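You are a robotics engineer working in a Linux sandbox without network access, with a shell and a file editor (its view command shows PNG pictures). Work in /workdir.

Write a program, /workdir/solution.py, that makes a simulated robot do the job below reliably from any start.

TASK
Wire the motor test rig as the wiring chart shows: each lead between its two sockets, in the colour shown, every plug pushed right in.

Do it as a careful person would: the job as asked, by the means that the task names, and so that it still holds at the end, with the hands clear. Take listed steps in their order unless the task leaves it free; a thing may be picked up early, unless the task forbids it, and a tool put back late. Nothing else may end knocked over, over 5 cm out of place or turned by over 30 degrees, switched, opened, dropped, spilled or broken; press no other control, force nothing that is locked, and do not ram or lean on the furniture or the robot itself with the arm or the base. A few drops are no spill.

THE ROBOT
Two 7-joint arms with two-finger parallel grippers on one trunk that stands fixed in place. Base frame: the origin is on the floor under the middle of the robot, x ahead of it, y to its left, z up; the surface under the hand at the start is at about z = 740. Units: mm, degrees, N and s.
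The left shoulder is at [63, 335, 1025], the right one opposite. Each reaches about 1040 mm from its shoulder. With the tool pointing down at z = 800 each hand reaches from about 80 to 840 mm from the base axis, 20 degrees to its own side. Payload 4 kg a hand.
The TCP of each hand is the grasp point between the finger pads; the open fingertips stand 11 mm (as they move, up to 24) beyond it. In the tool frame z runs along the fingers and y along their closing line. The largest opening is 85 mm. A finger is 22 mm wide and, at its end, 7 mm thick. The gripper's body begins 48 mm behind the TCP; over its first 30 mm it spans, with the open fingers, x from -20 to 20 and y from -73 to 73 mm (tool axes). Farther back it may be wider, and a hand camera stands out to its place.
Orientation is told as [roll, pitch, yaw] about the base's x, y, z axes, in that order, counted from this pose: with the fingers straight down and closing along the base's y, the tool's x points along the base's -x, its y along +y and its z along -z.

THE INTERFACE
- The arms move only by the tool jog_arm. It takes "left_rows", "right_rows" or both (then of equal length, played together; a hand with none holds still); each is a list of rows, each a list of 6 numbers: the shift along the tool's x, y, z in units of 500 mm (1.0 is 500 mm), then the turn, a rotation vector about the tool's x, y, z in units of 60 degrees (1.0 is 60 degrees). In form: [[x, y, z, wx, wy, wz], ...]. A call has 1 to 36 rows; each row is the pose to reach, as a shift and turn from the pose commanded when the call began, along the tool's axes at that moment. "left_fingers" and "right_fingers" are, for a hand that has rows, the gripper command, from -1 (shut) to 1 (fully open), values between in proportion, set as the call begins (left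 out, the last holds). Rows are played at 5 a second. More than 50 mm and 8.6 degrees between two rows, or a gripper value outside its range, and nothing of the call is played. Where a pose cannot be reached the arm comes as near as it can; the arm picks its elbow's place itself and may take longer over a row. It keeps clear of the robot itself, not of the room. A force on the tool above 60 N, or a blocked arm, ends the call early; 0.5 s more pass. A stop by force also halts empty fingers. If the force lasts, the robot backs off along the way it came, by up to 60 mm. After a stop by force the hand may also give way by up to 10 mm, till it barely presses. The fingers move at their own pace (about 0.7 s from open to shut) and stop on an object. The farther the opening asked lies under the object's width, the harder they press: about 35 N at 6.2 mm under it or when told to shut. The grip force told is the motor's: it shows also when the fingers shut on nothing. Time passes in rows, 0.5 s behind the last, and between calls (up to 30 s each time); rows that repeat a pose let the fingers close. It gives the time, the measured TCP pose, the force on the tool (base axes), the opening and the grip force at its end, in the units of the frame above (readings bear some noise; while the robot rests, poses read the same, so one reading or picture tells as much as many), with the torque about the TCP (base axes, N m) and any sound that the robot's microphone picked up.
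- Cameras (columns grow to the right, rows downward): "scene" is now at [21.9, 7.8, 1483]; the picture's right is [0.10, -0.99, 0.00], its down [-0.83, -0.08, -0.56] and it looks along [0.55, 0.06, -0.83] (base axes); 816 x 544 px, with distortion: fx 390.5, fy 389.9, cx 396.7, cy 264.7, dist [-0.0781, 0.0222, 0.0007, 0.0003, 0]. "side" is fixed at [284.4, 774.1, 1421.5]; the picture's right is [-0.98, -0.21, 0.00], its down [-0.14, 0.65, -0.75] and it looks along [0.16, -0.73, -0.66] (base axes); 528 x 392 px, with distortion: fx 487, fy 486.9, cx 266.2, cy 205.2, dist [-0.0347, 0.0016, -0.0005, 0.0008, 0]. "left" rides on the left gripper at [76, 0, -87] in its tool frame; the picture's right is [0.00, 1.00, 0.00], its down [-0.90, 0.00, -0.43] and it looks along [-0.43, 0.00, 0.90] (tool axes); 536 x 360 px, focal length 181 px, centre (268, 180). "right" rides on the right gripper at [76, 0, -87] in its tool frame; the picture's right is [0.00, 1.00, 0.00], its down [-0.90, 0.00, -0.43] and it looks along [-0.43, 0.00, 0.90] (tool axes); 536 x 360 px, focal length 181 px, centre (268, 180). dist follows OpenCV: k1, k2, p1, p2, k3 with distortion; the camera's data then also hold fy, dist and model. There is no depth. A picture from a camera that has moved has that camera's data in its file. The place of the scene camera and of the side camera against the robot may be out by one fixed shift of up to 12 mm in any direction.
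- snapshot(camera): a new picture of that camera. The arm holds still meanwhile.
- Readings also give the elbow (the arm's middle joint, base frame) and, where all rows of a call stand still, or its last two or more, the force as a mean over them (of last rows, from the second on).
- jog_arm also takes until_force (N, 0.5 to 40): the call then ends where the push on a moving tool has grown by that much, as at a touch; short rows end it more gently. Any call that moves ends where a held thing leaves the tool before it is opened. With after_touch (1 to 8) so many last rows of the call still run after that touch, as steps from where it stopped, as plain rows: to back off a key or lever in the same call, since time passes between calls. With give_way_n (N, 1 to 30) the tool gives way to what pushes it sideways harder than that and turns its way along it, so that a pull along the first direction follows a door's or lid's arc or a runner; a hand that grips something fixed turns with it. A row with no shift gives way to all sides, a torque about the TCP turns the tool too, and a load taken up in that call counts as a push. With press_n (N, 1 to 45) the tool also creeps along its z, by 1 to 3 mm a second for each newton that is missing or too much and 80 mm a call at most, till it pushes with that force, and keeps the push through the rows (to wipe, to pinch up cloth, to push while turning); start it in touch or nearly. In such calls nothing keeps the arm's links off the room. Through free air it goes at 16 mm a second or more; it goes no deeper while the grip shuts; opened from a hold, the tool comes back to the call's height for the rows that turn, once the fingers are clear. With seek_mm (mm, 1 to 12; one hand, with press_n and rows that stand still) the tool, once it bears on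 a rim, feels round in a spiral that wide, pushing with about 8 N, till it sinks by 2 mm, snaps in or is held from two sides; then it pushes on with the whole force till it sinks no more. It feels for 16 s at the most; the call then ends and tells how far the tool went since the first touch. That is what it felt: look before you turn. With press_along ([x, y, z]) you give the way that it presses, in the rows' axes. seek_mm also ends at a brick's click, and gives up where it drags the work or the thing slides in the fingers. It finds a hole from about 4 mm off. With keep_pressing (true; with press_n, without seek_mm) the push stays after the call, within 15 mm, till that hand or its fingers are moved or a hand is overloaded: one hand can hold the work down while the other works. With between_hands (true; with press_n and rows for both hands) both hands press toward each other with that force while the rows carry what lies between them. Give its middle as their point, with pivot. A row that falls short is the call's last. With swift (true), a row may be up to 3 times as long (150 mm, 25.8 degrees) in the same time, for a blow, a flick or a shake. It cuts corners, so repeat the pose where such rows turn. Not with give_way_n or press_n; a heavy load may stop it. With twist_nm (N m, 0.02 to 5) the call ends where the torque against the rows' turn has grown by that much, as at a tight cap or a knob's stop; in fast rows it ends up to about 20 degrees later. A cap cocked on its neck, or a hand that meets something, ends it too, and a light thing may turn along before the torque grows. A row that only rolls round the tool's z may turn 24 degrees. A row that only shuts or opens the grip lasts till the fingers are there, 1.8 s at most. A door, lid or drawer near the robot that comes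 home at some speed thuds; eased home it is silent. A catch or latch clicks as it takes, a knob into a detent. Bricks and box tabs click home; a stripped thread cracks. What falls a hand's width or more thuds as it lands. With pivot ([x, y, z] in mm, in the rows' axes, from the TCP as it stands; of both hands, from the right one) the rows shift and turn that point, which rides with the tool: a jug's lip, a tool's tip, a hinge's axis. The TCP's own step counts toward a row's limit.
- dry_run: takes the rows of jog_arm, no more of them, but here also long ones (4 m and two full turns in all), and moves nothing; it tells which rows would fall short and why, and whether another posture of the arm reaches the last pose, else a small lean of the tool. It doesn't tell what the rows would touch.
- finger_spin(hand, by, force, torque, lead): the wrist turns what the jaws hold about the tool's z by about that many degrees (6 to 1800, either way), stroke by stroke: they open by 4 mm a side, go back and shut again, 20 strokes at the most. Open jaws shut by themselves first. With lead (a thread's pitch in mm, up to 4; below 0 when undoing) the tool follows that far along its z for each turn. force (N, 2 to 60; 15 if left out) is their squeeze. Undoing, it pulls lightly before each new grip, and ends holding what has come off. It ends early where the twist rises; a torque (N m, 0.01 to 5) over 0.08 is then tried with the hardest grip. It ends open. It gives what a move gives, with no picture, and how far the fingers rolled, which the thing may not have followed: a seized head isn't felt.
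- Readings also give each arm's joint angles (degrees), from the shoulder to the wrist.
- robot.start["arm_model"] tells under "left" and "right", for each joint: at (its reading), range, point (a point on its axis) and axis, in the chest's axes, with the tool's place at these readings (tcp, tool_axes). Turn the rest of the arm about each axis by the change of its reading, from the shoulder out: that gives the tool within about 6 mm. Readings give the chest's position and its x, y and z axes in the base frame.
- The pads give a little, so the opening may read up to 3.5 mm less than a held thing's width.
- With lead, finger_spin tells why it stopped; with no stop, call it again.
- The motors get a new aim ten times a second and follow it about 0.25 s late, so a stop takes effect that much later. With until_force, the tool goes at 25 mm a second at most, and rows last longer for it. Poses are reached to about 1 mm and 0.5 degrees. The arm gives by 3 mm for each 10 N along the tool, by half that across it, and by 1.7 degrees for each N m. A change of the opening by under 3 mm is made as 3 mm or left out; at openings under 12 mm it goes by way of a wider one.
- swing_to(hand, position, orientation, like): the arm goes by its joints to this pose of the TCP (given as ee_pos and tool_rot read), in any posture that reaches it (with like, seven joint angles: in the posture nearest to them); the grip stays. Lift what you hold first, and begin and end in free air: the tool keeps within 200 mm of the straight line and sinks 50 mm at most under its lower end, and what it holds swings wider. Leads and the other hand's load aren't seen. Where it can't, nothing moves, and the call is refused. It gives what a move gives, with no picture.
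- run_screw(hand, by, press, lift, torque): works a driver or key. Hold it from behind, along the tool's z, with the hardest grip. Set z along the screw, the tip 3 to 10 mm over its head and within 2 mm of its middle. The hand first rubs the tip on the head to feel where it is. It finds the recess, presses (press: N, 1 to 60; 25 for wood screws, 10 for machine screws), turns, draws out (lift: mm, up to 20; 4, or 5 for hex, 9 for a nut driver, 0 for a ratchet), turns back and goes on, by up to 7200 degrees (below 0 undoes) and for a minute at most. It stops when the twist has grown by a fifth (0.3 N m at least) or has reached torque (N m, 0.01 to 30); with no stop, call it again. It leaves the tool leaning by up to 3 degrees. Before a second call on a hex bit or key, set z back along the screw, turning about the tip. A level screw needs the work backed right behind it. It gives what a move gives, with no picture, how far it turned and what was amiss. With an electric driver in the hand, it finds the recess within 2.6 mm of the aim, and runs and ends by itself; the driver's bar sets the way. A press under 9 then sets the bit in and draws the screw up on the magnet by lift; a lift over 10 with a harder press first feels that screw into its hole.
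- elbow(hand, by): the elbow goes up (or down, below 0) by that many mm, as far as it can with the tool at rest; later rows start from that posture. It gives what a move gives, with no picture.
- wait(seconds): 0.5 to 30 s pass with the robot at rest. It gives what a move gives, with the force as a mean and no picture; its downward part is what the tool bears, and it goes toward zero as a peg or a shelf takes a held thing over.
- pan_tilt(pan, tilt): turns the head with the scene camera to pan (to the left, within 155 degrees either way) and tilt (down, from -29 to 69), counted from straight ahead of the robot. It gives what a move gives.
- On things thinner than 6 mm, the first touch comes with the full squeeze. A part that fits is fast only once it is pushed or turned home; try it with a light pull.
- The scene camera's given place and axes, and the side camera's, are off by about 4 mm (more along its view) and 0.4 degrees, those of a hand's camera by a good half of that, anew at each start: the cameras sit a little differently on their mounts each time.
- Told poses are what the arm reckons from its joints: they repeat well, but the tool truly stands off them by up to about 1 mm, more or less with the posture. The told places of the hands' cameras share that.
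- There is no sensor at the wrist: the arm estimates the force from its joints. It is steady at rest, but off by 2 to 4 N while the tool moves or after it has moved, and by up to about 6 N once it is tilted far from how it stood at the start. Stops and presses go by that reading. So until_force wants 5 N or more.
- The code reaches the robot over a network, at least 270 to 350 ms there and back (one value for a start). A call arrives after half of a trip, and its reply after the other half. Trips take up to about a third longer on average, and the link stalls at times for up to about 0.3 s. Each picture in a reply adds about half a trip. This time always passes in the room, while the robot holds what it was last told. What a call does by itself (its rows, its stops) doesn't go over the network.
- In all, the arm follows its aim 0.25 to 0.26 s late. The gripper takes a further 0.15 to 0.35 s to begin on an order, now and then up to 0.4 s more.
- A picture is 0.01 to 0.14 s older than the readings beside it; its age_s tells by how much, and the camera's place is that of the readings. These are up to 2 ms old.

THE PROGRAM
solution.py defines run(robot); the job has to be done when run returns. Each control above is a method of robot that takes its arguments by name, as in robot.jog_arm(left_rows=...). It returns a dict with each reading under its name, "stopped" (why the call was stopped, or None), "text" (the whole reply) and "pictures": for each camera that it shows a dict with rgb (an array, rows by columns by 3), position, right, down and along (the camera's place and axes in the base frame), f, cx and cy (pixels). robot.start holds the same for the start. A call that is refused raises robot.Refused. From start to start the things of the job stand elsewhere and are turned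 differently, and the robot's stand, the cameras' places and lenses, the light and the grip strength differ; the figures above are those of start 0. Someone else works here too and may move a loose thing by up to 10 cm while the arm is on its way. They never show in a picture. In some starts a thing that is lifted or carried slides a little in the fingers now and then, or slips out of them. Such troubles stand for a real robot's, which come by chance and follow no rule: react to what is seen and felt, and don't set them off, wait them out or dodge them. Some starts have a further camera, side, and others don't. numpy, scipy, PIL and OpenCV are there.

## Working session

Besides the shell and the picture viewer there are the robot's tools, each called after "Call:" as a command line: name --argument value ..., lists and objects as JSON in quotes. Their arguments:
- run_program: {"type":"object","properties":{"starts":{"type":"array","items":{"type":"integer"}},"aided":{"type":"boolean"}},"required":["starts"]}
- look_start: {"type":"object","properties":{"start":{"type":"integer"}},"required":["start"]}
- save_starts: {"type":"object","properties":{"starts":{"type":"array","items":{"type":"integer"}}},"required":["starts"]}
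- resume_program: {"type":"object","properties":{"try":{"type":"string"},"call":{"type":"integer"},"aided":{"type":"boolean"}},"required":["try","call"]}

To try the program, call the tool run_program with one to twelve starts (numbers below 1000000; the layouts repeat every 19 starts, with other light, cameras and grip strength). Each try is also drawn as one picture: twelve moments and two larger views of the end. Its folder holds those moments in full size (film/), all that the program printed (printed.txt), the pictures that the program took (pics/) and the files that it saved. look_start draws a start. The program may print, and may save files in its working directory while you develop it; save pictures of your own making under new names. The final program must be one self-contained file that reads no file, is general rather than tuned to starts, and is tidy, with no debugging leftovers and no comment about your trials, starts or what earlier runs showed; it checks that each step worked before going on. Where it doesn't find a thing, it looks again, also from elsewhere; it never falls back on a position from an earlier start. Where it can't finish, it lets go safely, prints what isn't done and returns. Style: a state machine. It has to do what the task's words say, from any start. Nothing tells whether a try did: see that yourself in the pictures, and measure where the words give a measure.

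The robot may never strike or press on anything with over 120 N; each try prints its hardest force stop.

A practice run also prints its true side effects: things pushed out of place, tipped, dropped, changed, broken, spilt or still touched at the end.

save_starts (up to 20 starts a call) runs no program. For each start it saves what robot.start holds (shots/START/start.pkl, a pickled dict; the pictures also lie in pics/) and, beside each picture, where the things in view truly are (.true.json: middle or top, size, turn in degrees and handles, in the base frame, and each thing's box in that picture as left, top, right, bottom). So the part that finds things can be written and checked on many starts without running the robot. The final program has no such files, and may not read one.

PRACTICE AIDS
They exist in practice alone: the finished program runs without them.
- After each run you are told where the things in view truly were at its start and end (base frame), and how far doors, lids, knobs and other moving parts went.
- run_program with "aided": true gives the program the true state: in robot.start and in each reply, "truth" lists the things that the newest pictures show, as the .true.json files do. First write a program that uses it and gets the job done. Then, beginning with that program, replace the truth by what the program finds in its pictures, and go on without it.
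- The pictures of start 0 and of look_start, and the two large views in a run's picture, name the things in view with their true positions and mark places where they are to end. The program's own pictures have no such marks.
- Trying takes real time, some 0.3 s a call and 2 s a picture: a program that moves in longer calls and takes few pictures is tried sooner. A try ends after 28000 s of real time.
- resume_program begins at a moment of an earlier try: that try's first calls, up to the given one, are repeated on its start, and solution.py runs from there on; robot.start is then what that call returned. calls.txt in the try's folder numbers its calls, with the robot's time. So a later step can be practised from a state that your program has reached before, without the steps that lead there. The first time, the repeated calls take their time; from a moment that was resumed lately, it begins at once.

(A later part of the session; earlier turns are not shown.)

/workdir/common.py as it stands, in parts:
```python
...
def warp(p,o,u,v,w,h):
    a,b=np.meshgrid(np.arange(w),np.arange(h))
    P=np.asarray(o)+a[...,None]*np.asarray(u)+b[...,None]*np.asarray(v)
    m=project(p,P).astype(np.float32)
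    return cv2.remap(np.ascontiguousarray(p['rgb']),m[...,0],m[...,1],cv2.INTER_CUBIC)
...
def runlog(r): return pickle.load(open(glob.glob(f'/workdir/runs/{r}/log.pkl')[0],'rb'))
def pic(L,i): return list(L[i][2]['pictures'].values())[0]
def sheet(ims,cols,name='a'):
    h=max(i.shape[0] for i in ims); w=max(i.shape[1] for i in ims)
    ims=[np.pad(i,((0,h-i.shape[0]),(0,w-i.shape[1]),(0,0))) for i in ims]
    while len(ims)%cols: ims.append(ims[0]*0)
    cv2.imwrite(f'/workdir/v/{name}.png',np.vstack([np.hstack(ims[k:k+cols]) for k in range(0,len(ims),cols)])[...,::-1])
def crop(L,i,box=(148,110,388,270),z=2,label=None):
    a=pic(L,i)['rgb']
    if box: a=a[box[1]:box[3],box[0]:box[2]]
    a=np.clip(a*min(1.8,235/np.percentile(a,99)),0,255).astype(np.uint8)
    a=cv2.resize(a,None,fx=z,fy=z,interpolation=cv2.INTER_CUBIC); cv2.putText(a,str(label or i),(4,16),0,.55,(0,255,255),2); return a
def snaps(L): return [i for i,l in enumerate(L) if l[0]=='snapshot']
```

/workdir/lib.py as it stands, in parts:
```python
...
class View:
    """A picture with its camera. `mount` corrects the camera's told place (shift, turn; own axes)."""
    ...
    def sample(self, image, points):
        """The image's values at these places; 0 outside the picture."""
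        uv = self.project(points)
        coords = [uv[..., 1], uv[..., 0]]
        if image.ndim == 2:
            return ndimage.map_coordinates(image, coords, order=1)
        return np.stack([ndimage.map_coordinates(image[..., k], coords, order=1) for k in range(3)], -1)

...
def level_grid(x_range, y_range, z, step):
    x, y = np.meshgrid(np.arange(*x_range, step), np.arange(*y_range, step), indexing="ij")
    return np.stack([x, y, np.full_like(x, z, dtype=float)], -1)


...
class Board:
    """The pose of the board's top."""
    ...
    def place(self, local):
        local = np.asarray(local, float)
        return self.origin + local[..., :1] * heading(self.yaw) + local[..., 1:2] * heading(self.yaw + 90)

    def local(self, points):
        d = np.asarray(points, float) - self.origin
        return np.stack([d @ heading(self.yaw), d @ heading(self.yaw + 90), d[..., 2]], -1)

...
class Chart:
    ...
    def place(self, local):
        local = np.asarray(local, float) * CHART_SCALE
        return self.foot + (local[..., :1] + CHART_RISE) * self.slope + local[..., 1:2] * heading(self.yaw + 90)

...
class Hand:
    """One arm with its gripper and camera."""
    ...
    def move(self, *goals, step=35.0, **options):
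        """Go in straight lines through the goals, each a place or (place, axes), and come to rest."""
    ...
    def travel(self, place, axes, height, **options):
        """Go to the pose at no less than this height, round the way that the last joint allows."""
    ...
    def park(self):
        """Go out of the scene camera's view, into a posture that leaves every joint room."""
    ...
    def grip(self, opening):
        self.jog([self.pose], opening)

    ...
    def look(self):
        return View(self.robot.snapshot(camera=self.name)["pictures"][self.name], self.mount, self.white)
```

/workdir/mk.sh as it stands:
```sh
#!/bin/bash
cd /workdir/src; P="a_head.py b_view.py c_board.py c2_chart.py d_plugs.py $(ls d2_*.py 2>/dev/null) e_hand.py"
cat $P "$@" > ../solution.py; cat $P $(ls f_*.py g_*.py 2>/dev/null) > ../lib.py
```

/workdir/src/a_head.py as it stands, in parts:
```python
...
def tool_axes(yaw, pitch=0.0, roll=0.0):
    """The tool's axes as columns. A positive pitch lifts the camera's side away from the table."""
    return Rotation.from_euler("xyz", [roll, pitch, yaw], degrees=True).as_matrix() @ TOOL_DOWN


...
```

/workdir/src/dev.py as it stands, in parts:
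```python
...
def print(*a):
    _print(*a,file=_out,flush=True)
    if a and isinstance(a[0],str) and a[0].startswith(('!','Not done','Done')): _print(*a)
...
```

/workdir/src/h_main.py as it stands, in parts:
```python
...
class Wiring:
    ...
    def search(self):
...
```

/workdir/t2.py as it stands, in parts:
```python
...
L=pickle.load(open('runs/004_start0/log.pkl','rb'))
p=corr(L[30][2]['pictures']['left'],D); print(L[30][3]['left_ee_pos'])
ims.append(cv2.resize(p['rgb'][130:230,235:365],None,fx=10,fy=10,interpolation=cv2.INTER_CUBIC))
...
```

Call:
run_program --starts '[1,4,8,14,15,16,17,18,19,20,29,34]' --aided true

```text
start 1: the program ran to its end; ended at 633 s after 279 calls; force stops 0; side effects: none; picture: runs/011_start1/film.png
truly, at the start (base frame, mm): yellow lead middle [546.0, 183.0, 748.0]; yellow plug middle [526.0, 80.0, 766.0], turned 90.0 degrees; yellow plug middle [566.0, 80.0, 766.0], turned 90.0 degrees; blue lead middle [626.0, 183.0, 748.0]; blue plug middle [606.0, 80.0, 766.0], turned 90.0 degrees; blue plug middle [646.0, 80.0, 766.0], turned 90.0 degrees; black lead middle [706.0, 183.0, 748.0]; black plug middle [686.0, 80.0, 766.0], turned 90.0 degrees; black plug middle [726.0, 80.0, 766.0], turned 90.0 degrees; red lead middle [786.0, 183.0, 748.0]; red plug middle [766.0, 80.0, 766.0], turned 90.0 degrees; red plug middle [806.0, 80.0, 766.0], turned 90.0 degrees; yellow lead middle [546.0, -372.0, 748.0]; yellow plug middle [526.0, -270.0, 766.0], turned -90.0 degrees; yellow plug middle [566.0, -270.0, 766.0], turned -90.0 degrees; blue lead middle [626.0, -373.0, 748.0]
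truly, at the end (base frame, mm): yellow lead middle [562.0, 96.0, 761.0]; yellow plug middle [584.0, 7.0, 783.0], turned 127.0 degrees; yellow plug middle [636.0, 7.0, 783.0], turned 134.0 degrees; blue lead middle [573.0, 61.0, 774.0]; blue plug middle [584.0, -37.0, 783.0], turned 115.0 degrees; blue plug middle [636.0, -37.0, 783.0], turned 113.0 degrees; black lead middle [653.0, 74.0, 767.0]; black plug middle [684.0, -37.0, 783.0], turned 107.0 degrees; black plug middle [728.0, 7.0, 783.0], turned 118.0 degrees; red lead middle [668.0, 16.0, 780.0]; red plug middle [728.0, -37.0, 783.0], turned 105.0 degrees; red plug middle [728.0, -87.0, 783.0], turned 128.0 degrees; yellow lead middle [583.0, -265.0, 763.0]; yellow plug middle [584.0, -193.0, 782.0], turned -126.0 degrees; yellow plug middle [636.0, -149.0, 783.0], turned -117.0 degrees; blue lead middle [578.0, -268.0, 764.0]
! search V+
Not done: no plug is home in V+

start 4: the program ran to its end; ended at 619 s after 282 calls; force stops 0; side effects: none; picture: runs/011_start4/film.png
truly, at the start (base frame, mm): yellow lead middle [496.0, 283.0, 748.0]; yellow plug middle [476.0, 180.0, 766.0], turned 90.0 degrees; yellow plug middle [516.0, 180.0, 766.0], turned 90.0 degrees; blue lead middle [576.0, 283.0, 748.0]; blue plug middle [556.0, 180.0, 766.0], turned 90.0 degrees; blue plug middle [596.0, 180.0, 766.0], turned 90.0 degrees; black lead middle [656.0, 283.0, 748.0]; black plug middle [636.0, 180.0, 766.0], turned 90.0 degrees; black plug middle [676.0, 180.0, 766.0], turned 90.0 degrees; red lead middle [736.0, 283.0, 748.0]; red plug middle [716.0, 180.0, 766.0], turned 90.0 degrees; red plug middle [756.0, 180.0, 766.0], turned 90.0 degrees; yellow lead middle [496.0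, -272.0, 748.0]; yellow plug middle [476.0, -170.0, 766.0], turned -90.0 degrees; yellow plug middle [516.0, -170.0, 766.0], turned -90.0 degrees; blue lead middle [576.0, -273.0, 748.0]
truly, at the end (base frame, mm): yellow lead middle [529.0, 189.0, 763.0]; yellow plug middle [563.0, 111.0, 783.0], turned 141.0 degrees; yellow plug middle [615.0, 107.0, 783.0], turned 143.0 degrees; blue lead middle [547.0, 161.0, 770.0]; blue plug middle [560.0, 67.0, 783.0], turned 111.0 degrees; blue plug middle [612.0, 63.0, 783.0], turned 114.0 degrees; black lead middle [627.0, 168.0, 769.0]; black plug middle [660.0, 60.0, 783.0], turned 114.0 degrees; black plug middle [706.0, 101.0, 783.0], turned 114.0 degrees; red lead middle [683.0, 129.0, 782.0]; red plug middle [703.0, 57.0, 783.0], turned 112.0 degrees; red plug middle [700.0, 7.0, 783.0], turned 116.0 degrees; yellow lead middle [517.0, -148.0, 767.0]; yellow plug middle [550.0, -89.0, 783.0], turned -132.0 degrees; yellow plug middle [604.0, -48.0, 783.0], turned -124.0 degrees; blue lead middle [511.0, -148.0, 767.0]
Done: every lead is wired.

start 8: the program ran to its end; ended at 647 s after 281 calls; force stops 0; side effects: none; picture: runs/011_start8/film.png
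truly, at the start (base frame, mm): yellow lead middle [396.0, 383.0, 748.0]; yellow plug middle [376.0, 280.0, 766.0], turned 90.0 degrees; yellow plug middle [416.0, 280.0, 766.0], turned 90.0 degrees; blue lead middle [476.0, 383.0, 748.0]; blue plug middle [456.0, 280.0, 766.0], turned 90.0 degrees; blue plug middle [496.0, 280.0, 766.0], turned 90.0 degrees; black lead middle [556.0, 383.0, 748.0]; black plug middle [536.0, 280.0, 766.0], turned 90.0 degrees; black plug middle [576.0, 280.0, 766.0], turned 90.0 degrees; red lead middle [636.0, 383.0, 748.0]; red plug middle [616.0, 280.0, 766.0], turned 90.0 degrees; red plug middle [656.0, 280.0, 766.0], turned 90.0 degrees; yellow lead middle [396.0, -172.0, 748.0]; yellow plug middle [376.0, -70.0, 766.0], turned -90.0 degrees; yellow plug middle [416.0, -70.0, 766.0], turned -90.0 degrees; blue lead middle [476.0, -173.0, 748.0]
truly, at the end (base frame, mm): yellow lead middle [414.0, 302.0, 760.0]; yellow plug middle [450.0, 224.0, 783.0], turned 141.0 degrees; yellow plug middle [502.0, 223.0, 783.0], turned 145.0 degrees; blue lead middle [437.0, 277.0, 779.0]; blue plug middle [449.0, 180.0, 783.0], turned 115.0 degrees; blue plug middle [501.0, 179.0, 783.0], turned 111.0 degrees; black lead middle [516.0, 287.0, 764.0]; black plug middle [549.0, 178.0, 783.0], turned 117.0 degrees; black plug middle [594.0, 222.0, 783.0], turned 117.0 degrees; red lead middle [579.0, 251.0, 781.0]; red plug middle [593.0, 178.0, 783.0], turned 114.0 degrees; red plug middle [592.0, 128.0, 783.0], turned 103.0 degrees; yellow lead middle [417.0, -37.0, 768.0]; yellow plug middle [447.0, 24.0, 783.0], turned -127.0 degrees; yellow plug middle [499.0, 67.0, 783.0], turned -121.0 degrees; blue lead middle [412.0, -38.0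, 768.0]
Done: every lead is wired.

start 14: the program ran to its end; ended at 688 s after 281 calls; force stops 0; side effects: none; picture: runs/011_start14/film.png
truly, at the start (base frame, mm): yellow lead middle [446.0, 283.0, 748.0]; yellow plug middle [426.0, 180.0, 766.0], turned 90.0 degrees; yellow plug middle [466.0, 180.0, 766.0], turned 90.0 degrees; blue lead middle [526.0, 283.0, 748.0]; blue plug middle [506.0, 180.0, 766.0], turned 90.0 degrees; blue plug middle [546.0, 180.0, 766.0], turned 90.0 degrees; black lead middle [606.0, 283.0, 748.0]; black plug middle [586.0, 180.0, 766.0], turned 90.0 degrees; black plug middle [626.0, 180.0, 766.0], turned 90.0 degrees; red lead middle [686.0, 283.0, 748.0]; red plug middle [666.0, 180.0, 766.0], turned 90.0 degrees; red plug middle [706.0, 180.0, 766.0], turned 90.0 degrees; yellow lead middle [446.0, -272.0, 748.0]; yellow plug middle [426.0, -170.0, 766.0], turned -90.0 degrees; yellow plug middle [466.0, -170.0, 766.0], turned -90.0 degrees; blue lead middle [526.0, -273.0, 748.0]
truly, at the end (base frame, mm): yellow lead middle [450.0, 190.0, 762.0]; yellow plug middle [462.0, 95.0, 783.0], turned 112.0 degrees; yellow plug middle [514.0, 94.0, 782.0], turned 120.0 degrees; blue lead middle [457.0, 151.0, 774.0]; blue plug middle [461.0, 51.0, 783.0], turned 116.0 degrees; blue plug middle [513.0, 50.0, 783.0], turned 117.0 degrees; black lead middle [526.0, 156.0, 769.0]; black plug middle [561.0, 49.0, 783.0], turned 115.0 degrees; black plug middle [606.0, 92.0, 783.0], turned 117.0 degrees; red lead middle [599.0, 120.0, 782.0]; red plug middle [605.0, 48.0, 783.0], turned 112.0 degrees; red plug middle [604.0, -2.0, 783.0], turned 113.0 degrees; yellow lead middle [465.0, -180.0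, 764.0]; yellow plug middle [457.0, -105.0, 783.0], turned -117.0 degrees; yellow plug middle [510.0, -62.0, 783.0], turned -115.0 degrees; blue lead middle [431.0, -172.0, 764.0]
Done: every lead is wired.

start 15: the program ran to its end; ended at 574 s after 297 calls; force stops 0; side effects: none; picture: runs/011_start15/film.png
truly, at the start (base frame, mm): yellow lead middle [446.0, 233.0, 748.0]; yellow plug middle [426.0, 130.0, 766.0], turned 90.0 degrees; yellow plug middle [466.0, 130.0, 766.0], turned 90.0 degrees; blue lead middle [526.0, 232.0, 748.0]; blue plug middle [506.0, 130.0, 766.0], turned 90.0 degrees; blue plug middle [546.0, 130.0, 766.0], turned 90.0 degrees; black lead middle [606.0, 233.0, 748.0]; black plug middle [586.0, 130.0, 766.0], turned 90.0 degrees; black plug middle [626.0, 130.0, 766.0], turned 90.0 degrees; red lead middle [642.0, 193.0, 755.0]; red plug middle [660.0, 105.0, 746.0], turned -120.0 degrees; red plug middle [706.0, 130.0, 766.0], turned 90.0 degrees; yellow lead middle [446.0, -323.0, 748.0]; yellow plug middle [426.0, -220.0, 766.0], turned -90.0 degrees; yellow plug middle [466.0, -220.0, 766.0], turned -90.0 degrees; blue lead middle [526.0, -323.0, 748.0]
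truly, at the end (base frame, mm): yellow lead middle [444.0, 128.0, 759.0]; yellow plug middle [469.0, 41.0, 782.0], turned 117.0 degrees; yellow plug middle [521.0, 41.0, 782.0], turned 122.0 degrees; blue lead middle [458.0, 95.0, 774.0]; blue plug middle [469.0, -3.0, 783.0], turned 117.0 degrees; blue plug middle [521.0, -3.0, 783.0], turned 118.0 degrees; black lead middle [538.0, 109.0, 768.0]; black plug middle [569.0, -2.0, 783.0], turned 118.0 degrees; black plug middle [613.0, 42.0, 783.0], turned 117.0 degrees; red lead middle [574.0, 63.0, 765.0]; red plug middle [655.0, 104.0, 747.0], turned -90.0 degrees; red plug middle [614.0, -52.0, 783.0], turned 114.0 degrees; yellow lead middle [471.0, -231.0, 765.0]; yellow plug middle [470.0, -159.0, 783.0], turned -124.0 degrees; yellow plug middle [522.0, -115.0, 783.0], turned -119.0 degrees; blue lead middle [439.0, -223.0, 765.0]
! search BATTERY +
! lost OUT stopped in row 5 (right hand): the held thing left the tool; the commanded pose is now the measured one [ 707.3 -221.2  852.6]
! search OUT
Not done: no plug is home in BATTERY +, OUT

start 16: the program ran to its end; ended at 607 s after 281 calls; force stops 0; side effects: none; picture: runs/011_start16/film.png
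truly, at the start (base frame, mm): yellow lead middle [396.0, 333.0, 748.0]; yellow plug middle [376.0, 230.0, 766.0], turned 90.0 degrees; yellow plug middle [416.0, 230.0, 766.0], turned 90.0 degrees; blue lead middle [476.0, 332.0, 748.0]; blue plug middle [456.0, 230.0, 766.0], turned 90.0 degrees; blue plug middle [496.0, 230.0, 766.0], turned 90.0 degrees; black lead middle [556.0, 333.0, 748.0]; black plug middle [536.0, 230.0, 766.0], turned 90.0 degrees; black plug middle [576.0, 230.0, 766.0], turned 90.0 degrees; red lead middle [636.0, 333.0, 748.0]; red plug middle [616.0, 230.0, 766.0], turned 90.0 degrees; red plug middle [656.0, 230.0, 766.0], turned 90.0 degrees; yellow lead middle [396.0, -223.0, 748.0]; yellow plug middle [376.0, -120.0, 766.0], turned -90.0 degrees; yellow plug middle [416.0, -120.0, 766.0], turned -90.0 degrees; blue lead middle [476.0, -223.0, 748.0]
truly, at the end (base frame, mm): yellow lead middle [418.0, 169.0, 804.0]; yellow plug middle [467.0, 169.0, 782.0], turned 146.0 degrees; yellow plug middle [518.0, 163.0, 783.0], turned 149.0 degrees; blue lead middle [490.0, 225.0, 770.0]; blue plug middle [462.0, 125.0, 783.0], turned 92.0 degrees; blue plug middle [513.0, 119.0, 783.0], turned 106.0 degrees; black lead middle [528.0, 220.0, 769.0]; black plug middle [561.0, 114.0, 783.0], turned 110.0 degrees; black plug middle [610.0, 153.0, 783.0], turned 113.0 degrees; red lead middle [586.0, 183.0, 782.0]; red plug middle [605.0, 109.0, 783.0], turned 112.0 degrees; red plug middle [600.0, 60.0, 783.0], turned 110.0 degrees; yellow lead middle [417.0, -92.0, 767.0]; yellow plug middle [445.0, -30.0, 782.0], turned -127.0 degrees; yellow plug middle [501.0, 8.0, 783.0], turned -122.0 degrees; blue lead middle [405.0, -90.0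, 768.0]
Done: every lead is wired.

start 17: the program ran to its end; ended at 676 s after 285 calls; force stops 0; side effects: none; picture: runs/011_start17/film.png
truly, at the start (base frame, mm): yellow lead middle [446.0, 283.0, 748.0]; yellow plug middle [426.0, 180.0, 766.0], turned 90.0 degrees; yellow plug middle [466.0, 180.0, 766.0], turned 90.0 degrees; blue lead middle [526.0, 282.0, 748.0]; blue plug middle [506.0, 180.0, 766.0], turned 90.0 degrees; blue plug middle [546.0, 180.0, 766.0], turned 90.0 degrees; black lead middle [606.0, 283.0, 748.0]; black plug middle [586.0, 180.0, 766.0], turned 90.0 degrees; black plug middle [626.0, 180.0, 766.0], turned 90.0 degrees; red lead middle [686.0, 283.0, 748.0]; red plug middle [666.0, 180.0, 766.0], turned 90.0 degrees; red plug middle [706.0, 180.0, 766.0], turned 90.0 degrees; yellow lead middle [446.0, -273.0, 748.0]; yellow plug middle [426.0, -170.0, 766.0], turned -90.0 degrees; yellow plug middle [466.0, -170.0, 766.0], turned -90.0 degrees; blue lead middle [526.0, -273.0, 748.0]
truly, at the end (base frame, mm): yellow lead middle [451.0, 209.0, 759.0]; yellow plug middle [464.0, 117.0, 783.0], turned 118.0 degrees; yellow plug middle [516.0, 116.0, 783.0], turned 132.0 degrees; blue lead middle [455.0, 172.0, 774.0]; blue plug middle [463.0, 73.0, 783.0], turned 115.0 degrees; blue plug middle [515.0, 72.0, 783.0], turned 113.0 degrees; black lead middle [531.0, 181.0, 766.0]; black plug middle [563.0, 71.0, 783.0], turned 115.0 degrees; black plug middle [608.0, 115.0, 783.0], turned 117.0 degrees; red lead middle [597.0, 143.0, 783.0]; red plug middle [607.0, 71.0, 783.0], turned 114.0 degrees; red plug middle [606.0, 21.0, 783.0], turned 116.0 degrees; yellow lead middle [453.0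, -154.0, 765.0]; yellow plug middle [461.0, -83.0, 782.0], turned -117.0 degrees; yellow plug middle [513.0, -40.0, 783.0], turned -117.0 degrees; blue lead middle [438.0, -153.0, 765.0]
! top B- True 1.2
Done: every lead is wired.

start 18: the program ran to its end; ended at 612 s after 286 calls; force stops 0; side effects: none; picture: runs/011_start18/film.png
truly, at the start (base frame, mm): yellow lead middle [346.0, 183.0, 748.0]; yellow plug middle [326.0, 80.0, 766.0], turned 90.0 degrees; yellow plug middle [366.0, 80.0, 766.0], turned 90.0 degrees; blue lead middle [426.0, 183.0, 748.0]; blue plug middle [406.0, 80.0, 766.0], turned 90.0 degrees; blue plug middle [446.0, 80.0, 766.0], turned 90.0 degrees; black lead middle [506.0, 183.0, 748.0]; black plug middle [486.0, 80.0, 766.0], turned 90.0 degrees; black plug middle [526.0, 80.0, 766.0], turned 90.0 degrees; red lead middle [586.0, 183.0, 748.0]; red plug middle [566.0, 80.0, 766.0], turned 90.0 degrees; red plug middle [606.0, 80.0, 766.0], turned 90.0 degrees; yellow lead middle [346.0, -372.0, 748.0]; yellow plug middle [326.0, -270.0, 766.0], turned -90.0 degrees; yellow plug middle [366.0, -270.0, 766.0], turned -90.0 degrees; blue lead middle [426.0, -373.0, 748.0]
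truly, at the end (base frame, mm): yellow lead middle [368.0, 93.0, 762.0]; yellow plug middle [385.0, 3.0, 783.0], turned 126.0 degrees; yellow plug middle [437.0, 1.0, 783.0], turned 136.0 degrees; blue lead middle [374.0, 56.0, 768.0]; blue plug middle [383.0, -41.0, 783.0], turned 114.0 degrees; blue plug middle [435.0, -43.0, 783.0], turned 116.0 degrees; black lead middle [449.0, 63.0, 767.0]; black plug middle [483.0, -45.0, 783.0], turned 113.0 degrees; black plug middle [529.0, -2.0, 783.0], turned 117.0 degrees; red lead middle [512.0, 26.0, 783.0]; red plug middle [527.0, -46.0, 783.0], turned 114.0 degrees; red plug middle [525.0, -96.0, 783.0], turned 113.0 degrees; yellow lead middle [374.0, -271.0, 769.0]; yellow plug middle [377.0, -197.0, 783.0], turned -123.0 degrees; yellow plug middle [431.0, -155.0, 783.0], turned -119.0 degrees; blue lead middle [364.0, -271.0, 764.0]
! top B- True 1.3
Done: every lead is wired.

start 19: the program ran to its end; ended at 623 s after 283 calls; force stops 0; side effects: none; picture: runs/011_start19/film.png
truly, at the start (base frame, mm): yellow lead middle [396.0, 383.0, 748.0]; yellow plug middle [376.0, 280.0, 766.0], turned 90.0 degrees; yellow plug middle [416.0, 280.0, 766.0], turned 90.0 degrees; blue lead middle [476.0, 382.0, 748.0]; blue plug middle [456.0, 280.0, 766.0], turned 90.0 degrees; blue plug middle [496.0, 280.0, 766.0], turned 90.0 degrees; black lead middle [556.0, 383.0, 748.0]; black plug middle [536.0, 280.0, 766.0], turned 90.0 degrees; black plug middle [576.0, 280.0, 766.0], turned 90.0 degrees; red lead middle [636.0, 383.0, 748.0]; red plug middle [616.0, 280.0, 766.0], turned 90.0 degrees; red plug middle [656.0, 280.0, 766.0], turned 90.0 degrees; yellow lead middle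 [396.0, -173.0, 748.0]; yellow plug middle [376.0, -70.0, 766.0], turned -90.0 degrees; yellow plug middle [416.0, -70.0, 766.0], turned -90.0 degrees; blue lead middle [476.0, -173.0, 748.0]
truly, at the end (base frame, mm): yellow lead middle [430.0, 285.0, 763.0]; yellow plug middle [476.0, 216.0, 783.0], turned 147.0 degrees; yellow plug middle [528.0, 213.0, 783.0], turned 149.0 degrees; blue lead middle [493.0, 273.0, 773.0]; blue plug middle [473.0, 172.0, 783.0], turned 112.0 degrees; blue plug middle [525.0, 169.0, 783.0], turned 109.0 degrees; black lead middle [532.0, 268.0, 771.0]; black plug middle [573.0, 166.0, 783.0], turned 113.0 degrees; black plug middle [619.0, 207.0, 783.0], turned 120.0 degrees; red lead middle [593.0, 235.0, 782.0]; red plug middle [617.0, 163.0, 783.0], turned 113.0 degrees; red plug middle [613.0, 113.0, 783.0], turned 117.0 degrees; yellow lead middle [423.0, -36.0, 769.0]; yellow plug middle [463.0, 17.0, 783.0], turned -137.0 degrees; yellow plug middle [518.0, 57.0, 783.0], turned -131.0 degrees; blue lead middle [422.0, -40.0, 768.0]
Done: every lead is wired.

start 20: the program ran to its end; ended at 646 s after 279 calls; force stops 0; side effects: none; picture: runs/011_start20/film.png
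truly, at the start (base frame, mm): yellow lead middle [546.0, 183.0, 748.0]; yellow plug middle [526.0, 80.0, 766.0], turned 90.0 degrees; yellow plug middle [566.0, 80.0, 766.0], turned 90.0 degrees; blue lead middle [626.0, 183.0, 748.0]; blue plug middle [606.0, 80.0, 766.0], turned 90.0 degrees; blue plug middle [646.0, 80.0, 766.0], turned 90.0 degrees; black lead middle [706.0, 183.0, 748.0]; black plug middle [686.0, 80.0, 766.0], turned 90.0 degrees; black plug middle [726.0, 80.0, 766.0], turned 90.0 degrees; red lead middle [786.0, 183.0, 748.0]; red plug middle [766.0, 80.0, 766.0], turned 90.0 degrees; red plug middle [806.0, 80.0, 766.0], turned 90.0 degrees; yellow lead middle [546.0, -372.0, 748.0]; yellow plug middle [526.0, -270.0, 766.0], turned -90.0 degrees; yellow plug middle [566.0, -270.0, 766.0], turned -90.0 degrees; blue lead middle [626.0, -373.0, 748.0]
truly, at the end (base frame, mm): yellow lead middle [561.0, 95.0, 761.0]; yellow plug middle [584.0, 7.0, 783.0], turned 128.0 degrees; yellow plug middle [636.0, 7.0, 782.0], turned 134.0 degrees; blue lead middle [571.0, 60.0, 775.0]; blue plug middle [584.0, -37.0, 783.0], turned 117.0 degrees; blue plug middle [636.0, -37.0, 783.0], turned 114.0 degrees; black lead middle [653.0, 74.0, 767.0]; black plug middle [684.0, -37.0, 783.0], turned 108.0 degrees; black plug middle [728.0, 7.0, 783.0], turned 115.0 degrees; red lead middle [667.0, 16.0, 780.0]; red plug middle [728.0, -37.0, 783.0], turned 109.0 degrees; red plug middle [728.0, -87.0, 783.0], turned 129.0 degrees; yellow lead middle [582.0, -265.0, 764.0]; yellow plug middle [584.0, -193.0, 783.0], turned -125.0 degrees; yellow plug middle [636.0, -149.0, 783.0], turned -121.0 degrees; blue lead middle [573.0, -267.0, 765.0]
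! search V+
Not done: no plug is home in V+

start 29: the program ran to its end; ended at 669 s after 284 calls; force stops 0; side effects: none; picture: runs/011_start29/film.png
truly, at the start (base frame, mm): yellow lead middle [496.0, 283.0, 748.0]; yellow plug middle [476.0, 180.0, 766.0], turned 90.0 degrees; yellow plug middle [516.0, 180.0, 766.0], turned 90.0 degrees; blue lead middle [576.0, 283.0, 748.0]; blue plug middle [556.0, 180.0, 766.0], turned 90.0 degrees; blue plug middle [596.0, 180.0, 766.0], turned 90.0 degrees; black lead middle [656.0, 283.0, 748.0]; black plug middle [636.0, 180.0, 766.0], turned 90.0 degrees; black plug middle [676.0, 180.0, 766.0], turned 90.0 degrees; red lead middle [736.0, 283.0, 748.0]; red plug middle [716.0, 180.0, 766.0], turned 90.0 degrees; red plug middle [756.0, 180.0, 766.0], turned 90.0 degrees; yellow lead middle [496.0, -272.0, 748.0]; yellow plug middle [476.0, -170.0, 766.0], turned -90.0 degrees; yellow plug middle [516.0, -170.0, 766.0], turned -90.0 degrees; blue lead middle [576.0, -273.0, 748.0]
truly, at the end (base frame, mm): yellow lead middle [550.0, 185.0, 763.0]; yellow plug middle [578.0, 103.0, 782.0], turned 141.0 degrees; yellow plug middle [630.0, 100.0, 782.0], turned 146.0 degrees; blue lead middle [557.0, 151.0, 769.0]; blue plug middle [575.0, 59.0, 783.0], turned 116.0 degrees; blue plug middle [627.0, 56.0, 783.0], turned 112.0 degrees; black lead middle [638.0, 159.0, 769.0]; black plug middle [675.0, 53.0, 783.0], turned 112.0 degrees; black plug middle [722.0, 95.0, 783.0], turned 121.0 degrees; red lead middle [698.0, 123.0, 783.0]; red plug middle [719.0, 51.0, 783.0], turned 111.0 degrees; red plug middle [716.0, 1.0, 783.0], turned 112.0 degrees; yellow lead middle [538.0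, -157.0, 769.0]; yellow plug middle [566.0, -97.0, 783.0], turned -143.0 degrees; yellow plug middle [621.0, -56.0, 783.0], turned -133.0 degrees; blue lead middle [529.0, -157.0, 767.0]
! top BATTERY + True 2.0
Done: every lead is wired.

start 34: the program ran to its end; ended at 723 s after 286 calls; force stops 0; side effects: none; picture: runs/011_start34/film.png
truly, at the start (base frame, mm): yellow lead middle [446.0, 233.0, 748.0]; yellow plug middle [426.0, 130.0, 766.0], turned 90.0 degrees; yellow plug middle [466.0, 130.0, 766.0], turned 90.0 degrees; blue lead middle [526.0, 233.0, 748.0]; blue plug middle [506.0, 130.0, 766.0], turned 90.0 degrees; blue plug middle [546.0, 130.0, 766.0], turned 90.0 degrees; black lead middle [606.0, 233.0, 748.0]; black plug middle [586.0, 130.0, 766.0], turned 90.0 degrees; black plug middle [626.0, 130.0, 766.0], turned 90.0 degrees; red lead middle [642.0, 193.0, 755.0]; red plug middle [660.0, 106.0, 746.0], turned -120.0 degrees; red plug middle [706.0, 130.0, 766.0], turned 90.0 degrees; yellow lead middle [446.0, -322.0, 748.0]; yellow plug middle [426.0, -220.0, 766.0], turned -90.0 degrees; yellow plug middle [466.0, -220.0, 766.0], turned -90.0 degrees; blue lead middle [526.0, -323.0, 748.0]
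truly, at the end (base frame, mm): yellow lead middle [441.0, 127.0, 762.0]; yellow plug middle [469.0, 41.0, 783.0], turned 119.0 degrees; yellow plug middle [521.0, 41.0, 783.0], turned 123.0 degrees; blue lead middle [450.0, 90.0, 768.0]; blue plug middle [469.0, -3.0, 783.0], turned 119.0 degrees; blue plug middle [521.0, -3.0, 783.0], turned 116.0 degrees; black lead middle [542.0, 111.0, 767.0]; black plug middle [569.0, -2.0, 783.0], turned 117.0 degrees; black plug middle [613.0, 42.0, 783.0], turned 117.0 degrees; red lead middle [574.0, 63.0, 780.0]; red plug middle [660.0, 100.0, 747.0], turned -106.0 degrees; red plug middle [614.0, -52.0, 783.0], turned 117.0 degrees; yellow lead middle [476.0, -232.0, 762.0]; yellow plug middle [470.0, -159.0, 783.0], turned -117.0 degrees; yellow plug middle [522.0, -115.0, 783.0], turned -118.0 degrees; blue lead middle [463.0, -234.0, 763.0]
! search BATTERY +
Not done: no plug is home in BATTERY +
```

```bash
cd /workdir && for s in 1 15 20 34; do grep -E "^truth|===== search|! lost|snapshot" runs/011_start$s/log.txt | awk '/===== search/{c=11} c-->0' | tr '\n' ' ' | sed 's/snapshot [a-z]*//g; s/  */ /g' | cut -c1-700; echo; done; python - <<'E'
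from common import *
import re
ims=[]
for s in (1,15,34):
    t=open(f'runs/011_start{s}/log.txt').read(); L=runlog(f'011_start{s}')
    for blk in t.split('===== search')[1:]:
        ids=[int(x) for x in re.findall(r'#(\d+) snapshot',blk.split('=====')[0])]
        ims+=[crop(L,i,(108,0,428,200),1.6) for i in (ids[1],ids[-3],ids[-2])]
sheet(ims,3)
E
```

```text
===== search V+ #146 #148 #150 #152 #154 #156 #157 #159 #164 #166 

===== search BATTERY + #15 #17 #19 #21 #23 #25 #26 truth {'name': 'red plug', 'centre': [660.0, 105.0, 746.0], 'size': [13.0, 13.0, 47.0], 'yaw': -120.0, 'tilt': 90, 'foot_top_z': [740.0, 753.0]} #28 #30 ===== search OUT #262 #264 #266 #268 #270 #272 #273 truth {'name': 'red plug', 'centre': [655.0, 104.0, 747.0], 'size': [13.0, 13.0, 47.0], 'yaw': -90.0, 'tilt': 90, 'foot_top_z': [738.0, 755.0]} #275 #277 

===== search V+ #146 #148 #150 #152 #154 #156 #157 #159 #164 #166 

===== search BATTERY + #15 #17 #19 #21 #23 #25 #26 truth {'name': 'red plug', 'centre': [660.0, 106.0, 746.0], 'size': [13.0, 13.0, 47.0], 'yaw': -120.0, 'tilt': 90, 'foot_top_z': [740.0, 753.0]} #28 #30 
```

View /workdir/v/a.png

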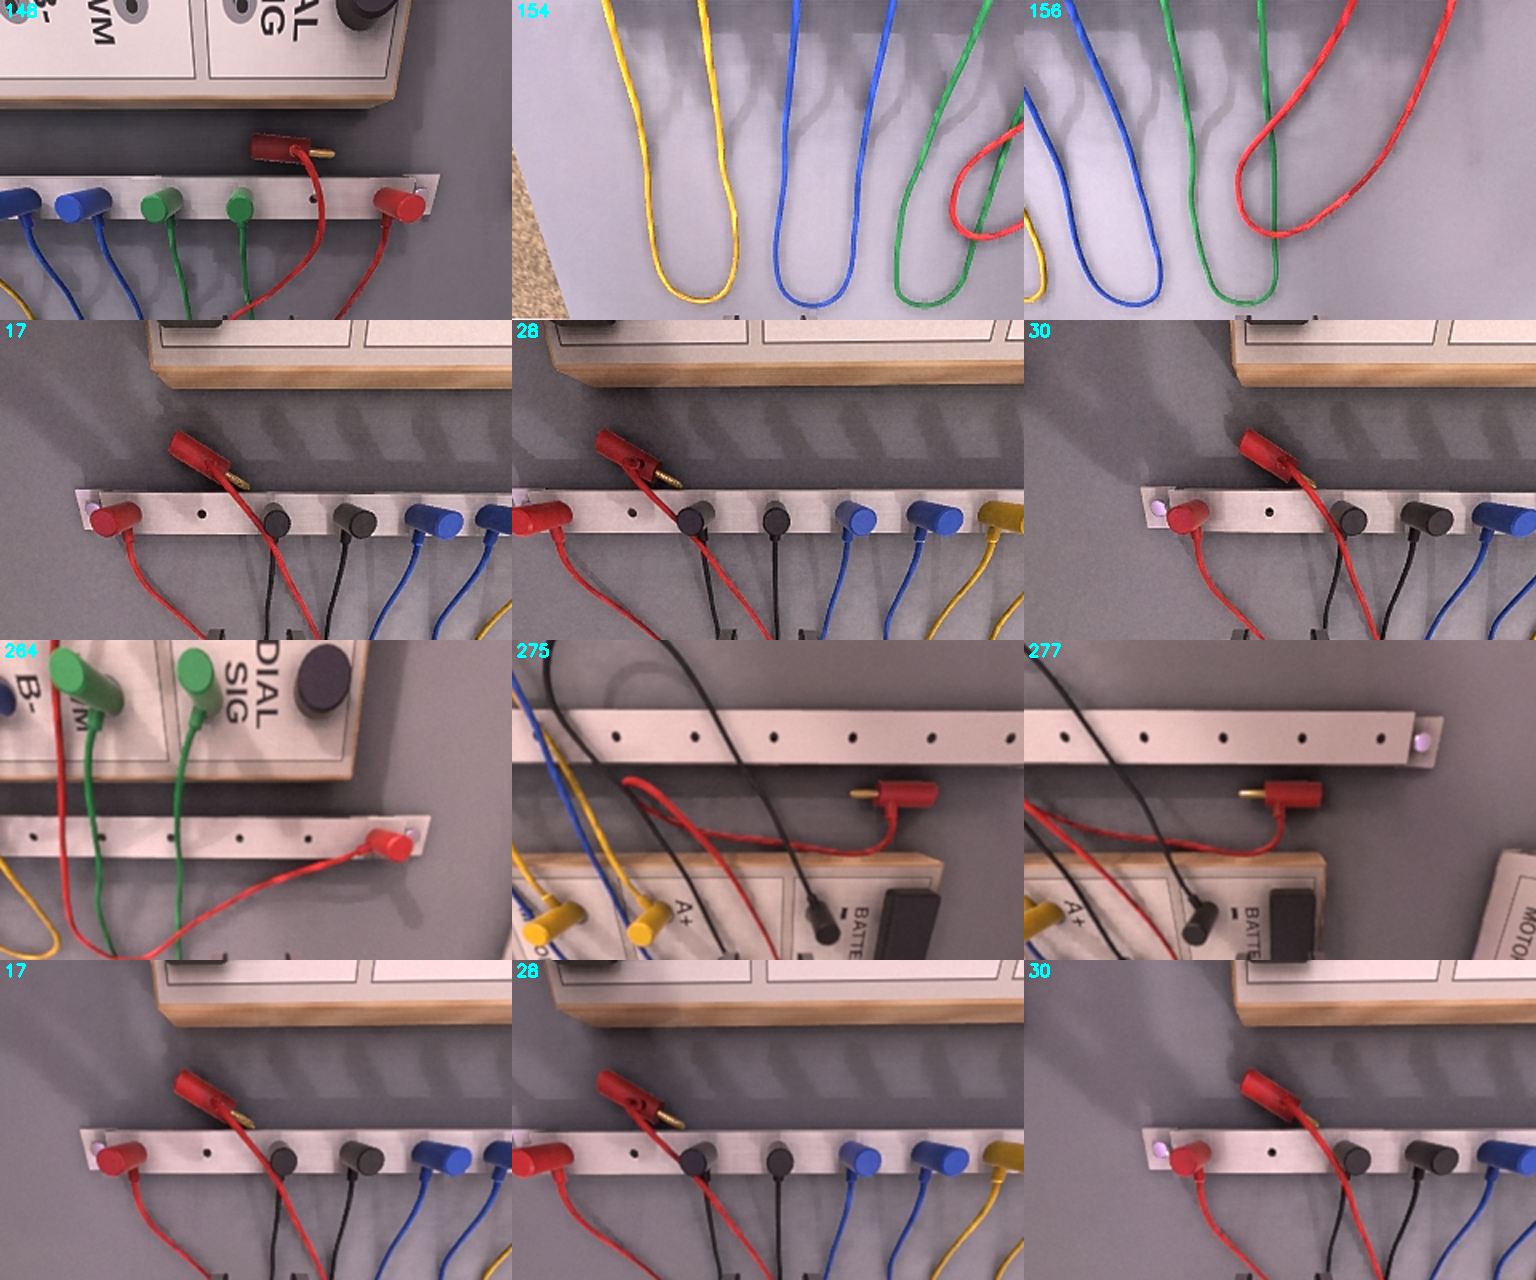

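```bash
cd /workdir && cat > src/x1.py <<'E'
def run(robot):
    l,r=Hand(robot,'left'),Hand(robot,'right')
    r.park(); l.park()
    l.travel(np.array([450,110,1000.]),tool_axes(90),1000,opening=20)
    R=tool_axes(-90,64.5); cam=np.array([450,-110,1050.])
    r.travel(cam-R@[76,0,-87],R,1000); r.look()
    l.grip(56); r.look()
    l.move((np.array([450,110,1000.]),tool_axes(0)),opening=20); r.look()
    print('!',l.pose,r.pose)
E
./mk.sh x1.py dev.py
```

```text
(no output)
```

Call:
run_program --starts '[9]'

```text
start 9: the program ran to its end; ended at 37 s after 13 calls; force stops 0; side effects: none; picture: runs/012_start9/film.png
truly, at the start (base frame, mm): yellow lead middle [396.0, 333.0, 748.0]; yellow plug middle [376.0, 230.0, 766.0], turned 90.0 degrees; yellow plug middle [416.0, 230.0, 766.0], turned 90.0 degrees; blue lead middle [476.0, 333.0, 748.0]; blue plug middle [456.0, 230.0, 766.0], turned 90.0 degrees; blue plug middle [496.0, 230.0, 766.0], turned 90.0 degrees; black lead middle [556.0, 333.0, 748.0]; black plug middle [536.0, 230.0, 766.0], turned 90.0 degrees; black plug middle [576.0, 230.0, 766.0], turned 90.0 degrees; red lead middle [636.0, 333.0, 748.0]; red plug middle [616.0, 230.0, 766.0], turned 90.0 degrees; red plug middle [656.0, 230.0, 766.0], turned 90.0 degrees; yellow lead middle [396.0, -222.0, 748.0]; yellow plug middle [376.0, -120.0, 766.0], turned -90.0 degrees; yellow plug middle [416.0, -120.0, 766.0], turned -90.0 degrees; blue lead middle [476.0, -223.0, 748.0]
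truly, at the end (base frame, mm): yellow lead middle [396.0, 333.0, 748.0]; yellow plug middle [376.0, 230.0, 766.0], turned 90.0 degrees; yellow plug middle [416.0, 230.0, 766.0], turned 90.0 degrees; blue lead middle [476.0, 333.0, 748.0]; blue plug middle [456.0, 230.0, 766.0], turned 90.0 degrees; blue plug middle [496.0, 230.0, 766.0], turned 90.0 degrees; black lead middle [556.0, 333.0, 748.0]; black plug middle [536.0, 230.0, 766.0], turned 90.0 degrees; black plug middle [576.0, 230.0, 766.0], turned 90.0 degrees; red lead middle [636.0, 333.0, 748.0]; red plug middle [616.0, 230.0, 766.0], turned 90.0 degrees; red plug middle [656.0, 230.0, 766.0], turned 90.0 degrees; yellow lead middle [396.0, -222.0, 748.0]; yellow plug middle [376.0, -120.0, 766.0], turned -90.0 degrees; yellow plug middle [416.0, -120.0, 766.0], turned -90.0 degrees; blue lead middle [476.0, -223.0, 748.0]
! (array([450.5, 109.5, 999.5]), array([[-1.  ,  0.  ,  0.01],
       [ 0.  ,  1.  , -0.  ],
       [-0.01, -0.  , -1.  ]])) (array([449.2, -63.2, 944.4]), array([[ 0.  ,  1.  , -0.  ],
       [ 0.43,  0.  ,  0.9 ],
       [ 0.9 , -0.01, -0.43]]))
```

```bash
cd /workdir && python - <<'E'
from common import *
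L=runlog('012_start9'); ims=[]
for i,dy in zip(snaps(L),(-11,-11,-8)):
    p=np.array(L[i-1][2]['left_ee_pos']); s=0.45
    a=warp(pic(L,i),p+[-115,dy,200],[s,0,0],[0,0,-s],510,520).astype(float); a=np.ascontiguousarray((255*(a/255)**0.55).astype(np.uint8))
    for y in range(-100,101,20):
        cv2.line(a,(int((y+115)/s),0),(int((y+115)/s),520),(0,200,255),1); cv2.putText(a,str(y),(int((y+115)/s)-12,515),0,.4,(255,255,0),1)
    for z in range(-20,200,20):
        cv2.line(a,(0,int((200-z)/s)),(510,int((200-z)/s)),(0,200,255),1); cv2.putText(a,str(-z),(0,int((200-z)/s)-2),0,.4,(255,255,0),1)
    ims.append(a)
sheet(ims,3)
E
```

```text
(no output)
```

View /workdir/v/a.png

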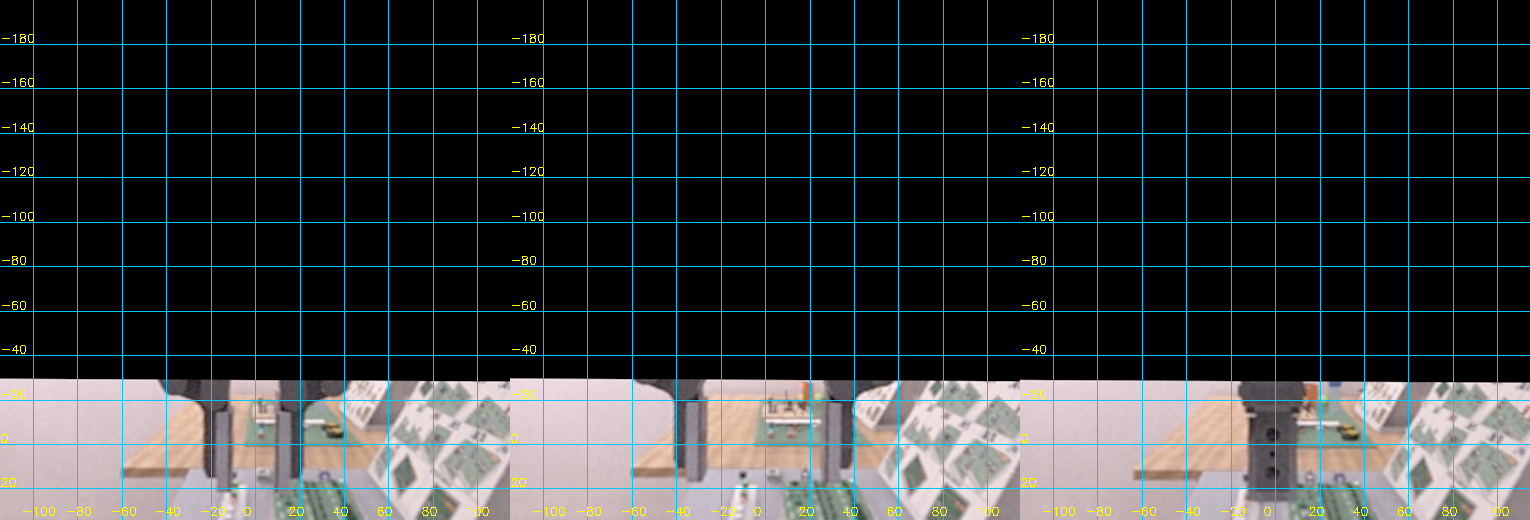

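```bash
cd /workdir && cat > src/x1.py <<'E'
def run(robot):
    l,r=Hand(robot,'left'),Hand(robot,'right')
    r.park(); l.park()
    l.travel(np.array([450,110,980.]),tool_axes(90),980,opening=20)
    R=tool_axes(-90,85); cam=np.array([450,-130,1080.])
    r.travel(cam-R@[76,0,-87],R,1000); r.look()
    l.grip(56); r.look()
    l.move((np.array([450,110,980.]),tool_axes(0)),opening=20); r.look()
E
./mk.sh x1.py dev.py
```

```text
(no output)
```

Call:
run_program --starts '[9]' --aided true

```text
start 9: the program ran to its end; ended at 37 s after 13 calls; force stops 0; side effects: none; picture: runs/013_start9/film.png
truly, at the start (base frame, mm): yellow lead middle [396.0, 333.0, 748.0]; yellow plug middle [376.0, 230.0, 766.0], turned 90.0 degrees; yellow plug middle [416.0, 230.0, 766.0], turned 90.0 degrees; blue lead middle [476.0, 333.0, 748.0]; blue plug middle [456.0, 230.0, 766.0], turned 90.0 degrees; blue plug middle [496.0, 230.0, 766.0], turned 90.0 degrees; black lead middle [556.0, 333.0, 748.0]; black plug middle [536.0, 230.0, 766.0], turned 90.0 degrees; black plug middle [576.0, 230.0, 766.0], turned 90.0 degrees; red lead middle [636.0, 333.0, 748.0]; red plug middle [616.0, 230.0, 766.0], turned 90.0 degrees; red plug middle [656.0, 230.0, 766.0], turned 90.0 degrees; yellow lead middle [396.0, -222.0, 748.0]; yellow plug middle [376.0, -120.0, 766.0], turned -90.0 degrees; yellow plug middle [416.0, -120.0, 766.0], turned -90.0 degrees; blue lead middle [476.0, -223.0, 748.0]
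truly, at the end (base frame, mm): yellow lead middle [396.0, 333.0, 748.0]; yellow plug middle [376.0, 230.0, 766.0], turned 90.0 degrees; yellow plug middle [416.0, 230.0, 766.0], turned 90.0 degrees; blue lead middle [476.0, 333.0, 748.0]; blue plug middle [456.0, 230.0, 766.0], turned 90.0 degrees; blue plug middle [496.0, 230.0, 766.0], turned 90.0 degrees; black lead middle [556.0, 333.0, 748.0]; black plug middle [536.0, 230.0, 766.0], turned 90.0 degrees; black plug middle [576.0, 230.0, 766.0], turned 90.0 degrees; red lead middle [636.0, 333.0, 748.0]; red plug middle [616.0, 230.0, 766.0], turned 90.0 degrees; red plug middle [656.0, 230.0, 766.0], turned 90.0 degrees; yellow lead middle [396.0, -222.0, 748.0]; yellow plug middle [376.0, -120.0, 766.0], turned -90.0 degrees; yellow plug middle [416.0, -120.0, 766.0], turned -90.0 degrees; blue lead middle [476.0, -223.0, 748.0]
```

```bash
cd /workdir && python - <<'E'
from common import *
L=runlog('013_start9'); ims=[]
for i,dy in zip(snaps(L),(0,0,0)):
    p=np.array(L[i-1][2]['left_ee_pos']); s=0.55
    a=warp(pic(L,i),p+[-130,dy,160],[s,0,0],[0,0,-s],440,350).astype(float); a=np.ascontiguousarray((255*(a/255)**0.55).astype(np.uint8))
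    for y in range(-120,101,20):
        cv2.line(a,(int((y+130)/s),0),(int((y+130)/s),520),(0,200,255),1); cv2.putText(a,str(y),(int((y+130)/s)-12,345),0,.4,(255,255,0),1)
    for z in range(-20,160,20):
        cv2.line(a,(0,int((160-z)/s)),(510,int((160-z)/s)),(0,200,255),1); cv2.putText(a,str(-z),(0,int((160-z)/s)-2),0,.4,(255,255,0),1)
    ims.append(a)
sheet(ims,3)
E
```

```text
(no output)
```

View /workdir/v/a.png

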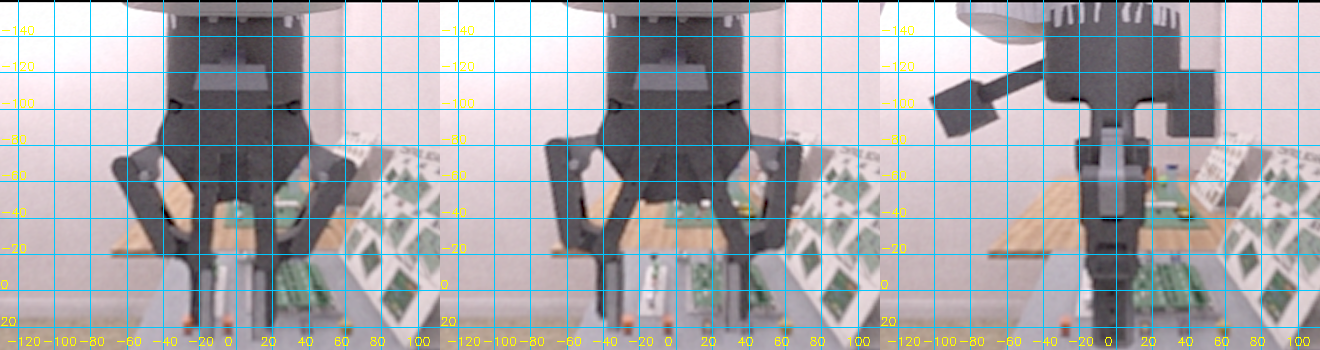

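```bash
cd /workdir && grep mount runs/011_start34/log.txt; python - <<'E'
from common import *
from lib import *
import re
L=runlog('011_start34'); t=open('runs/011_start34/log.txt').read()
m,b=[np.array(x.split(),float) for x in re.search(r'mount \[(.*?)\] \[(.*?)\]',t).groups()]; B=Board(*b); ims=[]
for i in (19,21,9):
    v=View(pic(L,i),m); s=0.62
    g=level_grid((-150,160),(-150,150),0,s)[::-1,::-1,:2]
    a=v.sample(v.rgb,B.place(g)); a=np.ascontiguousarray(np.clip(a*1.15,0,255).astype(np.uint8))
    for y in range(-140,141,20):
        cv2.line(a,(int((150-y)/s),0),(int((150-y)/s),520),(0,200,255),1); cv2.putText(a,str(y),(int((150-y)/s)-12,495),0,.35,(255,255,0),1)
    for x in range(-140,160,20):
        cv2.line(a,(0,int((160-x)/s)),(510,int((160-x)/s)),(0,200,255),1); cv2.putText(a,str(x),(0,int((160-x)/s)-2),0,.35,(255,255,0),1)
    ims.append(a); print(B.local(v.position).round())
sheet(ims,3)
E
```

```text
mount [-0.53  1.85  0.86 -0.2  -0.15 -0.01] [522.79 -58.46 774.51   0.52] white [172.78 150.51 151.57]
mount [ 0.72 -1.36  2.08  0.04  0.23  0.01] [522.7  -58.49 774.08   0.39] white [193.6  175.53 192.69]
[-24.  57. 151.]
[116.  56. 153.]
[-18.   1. 196.]
```

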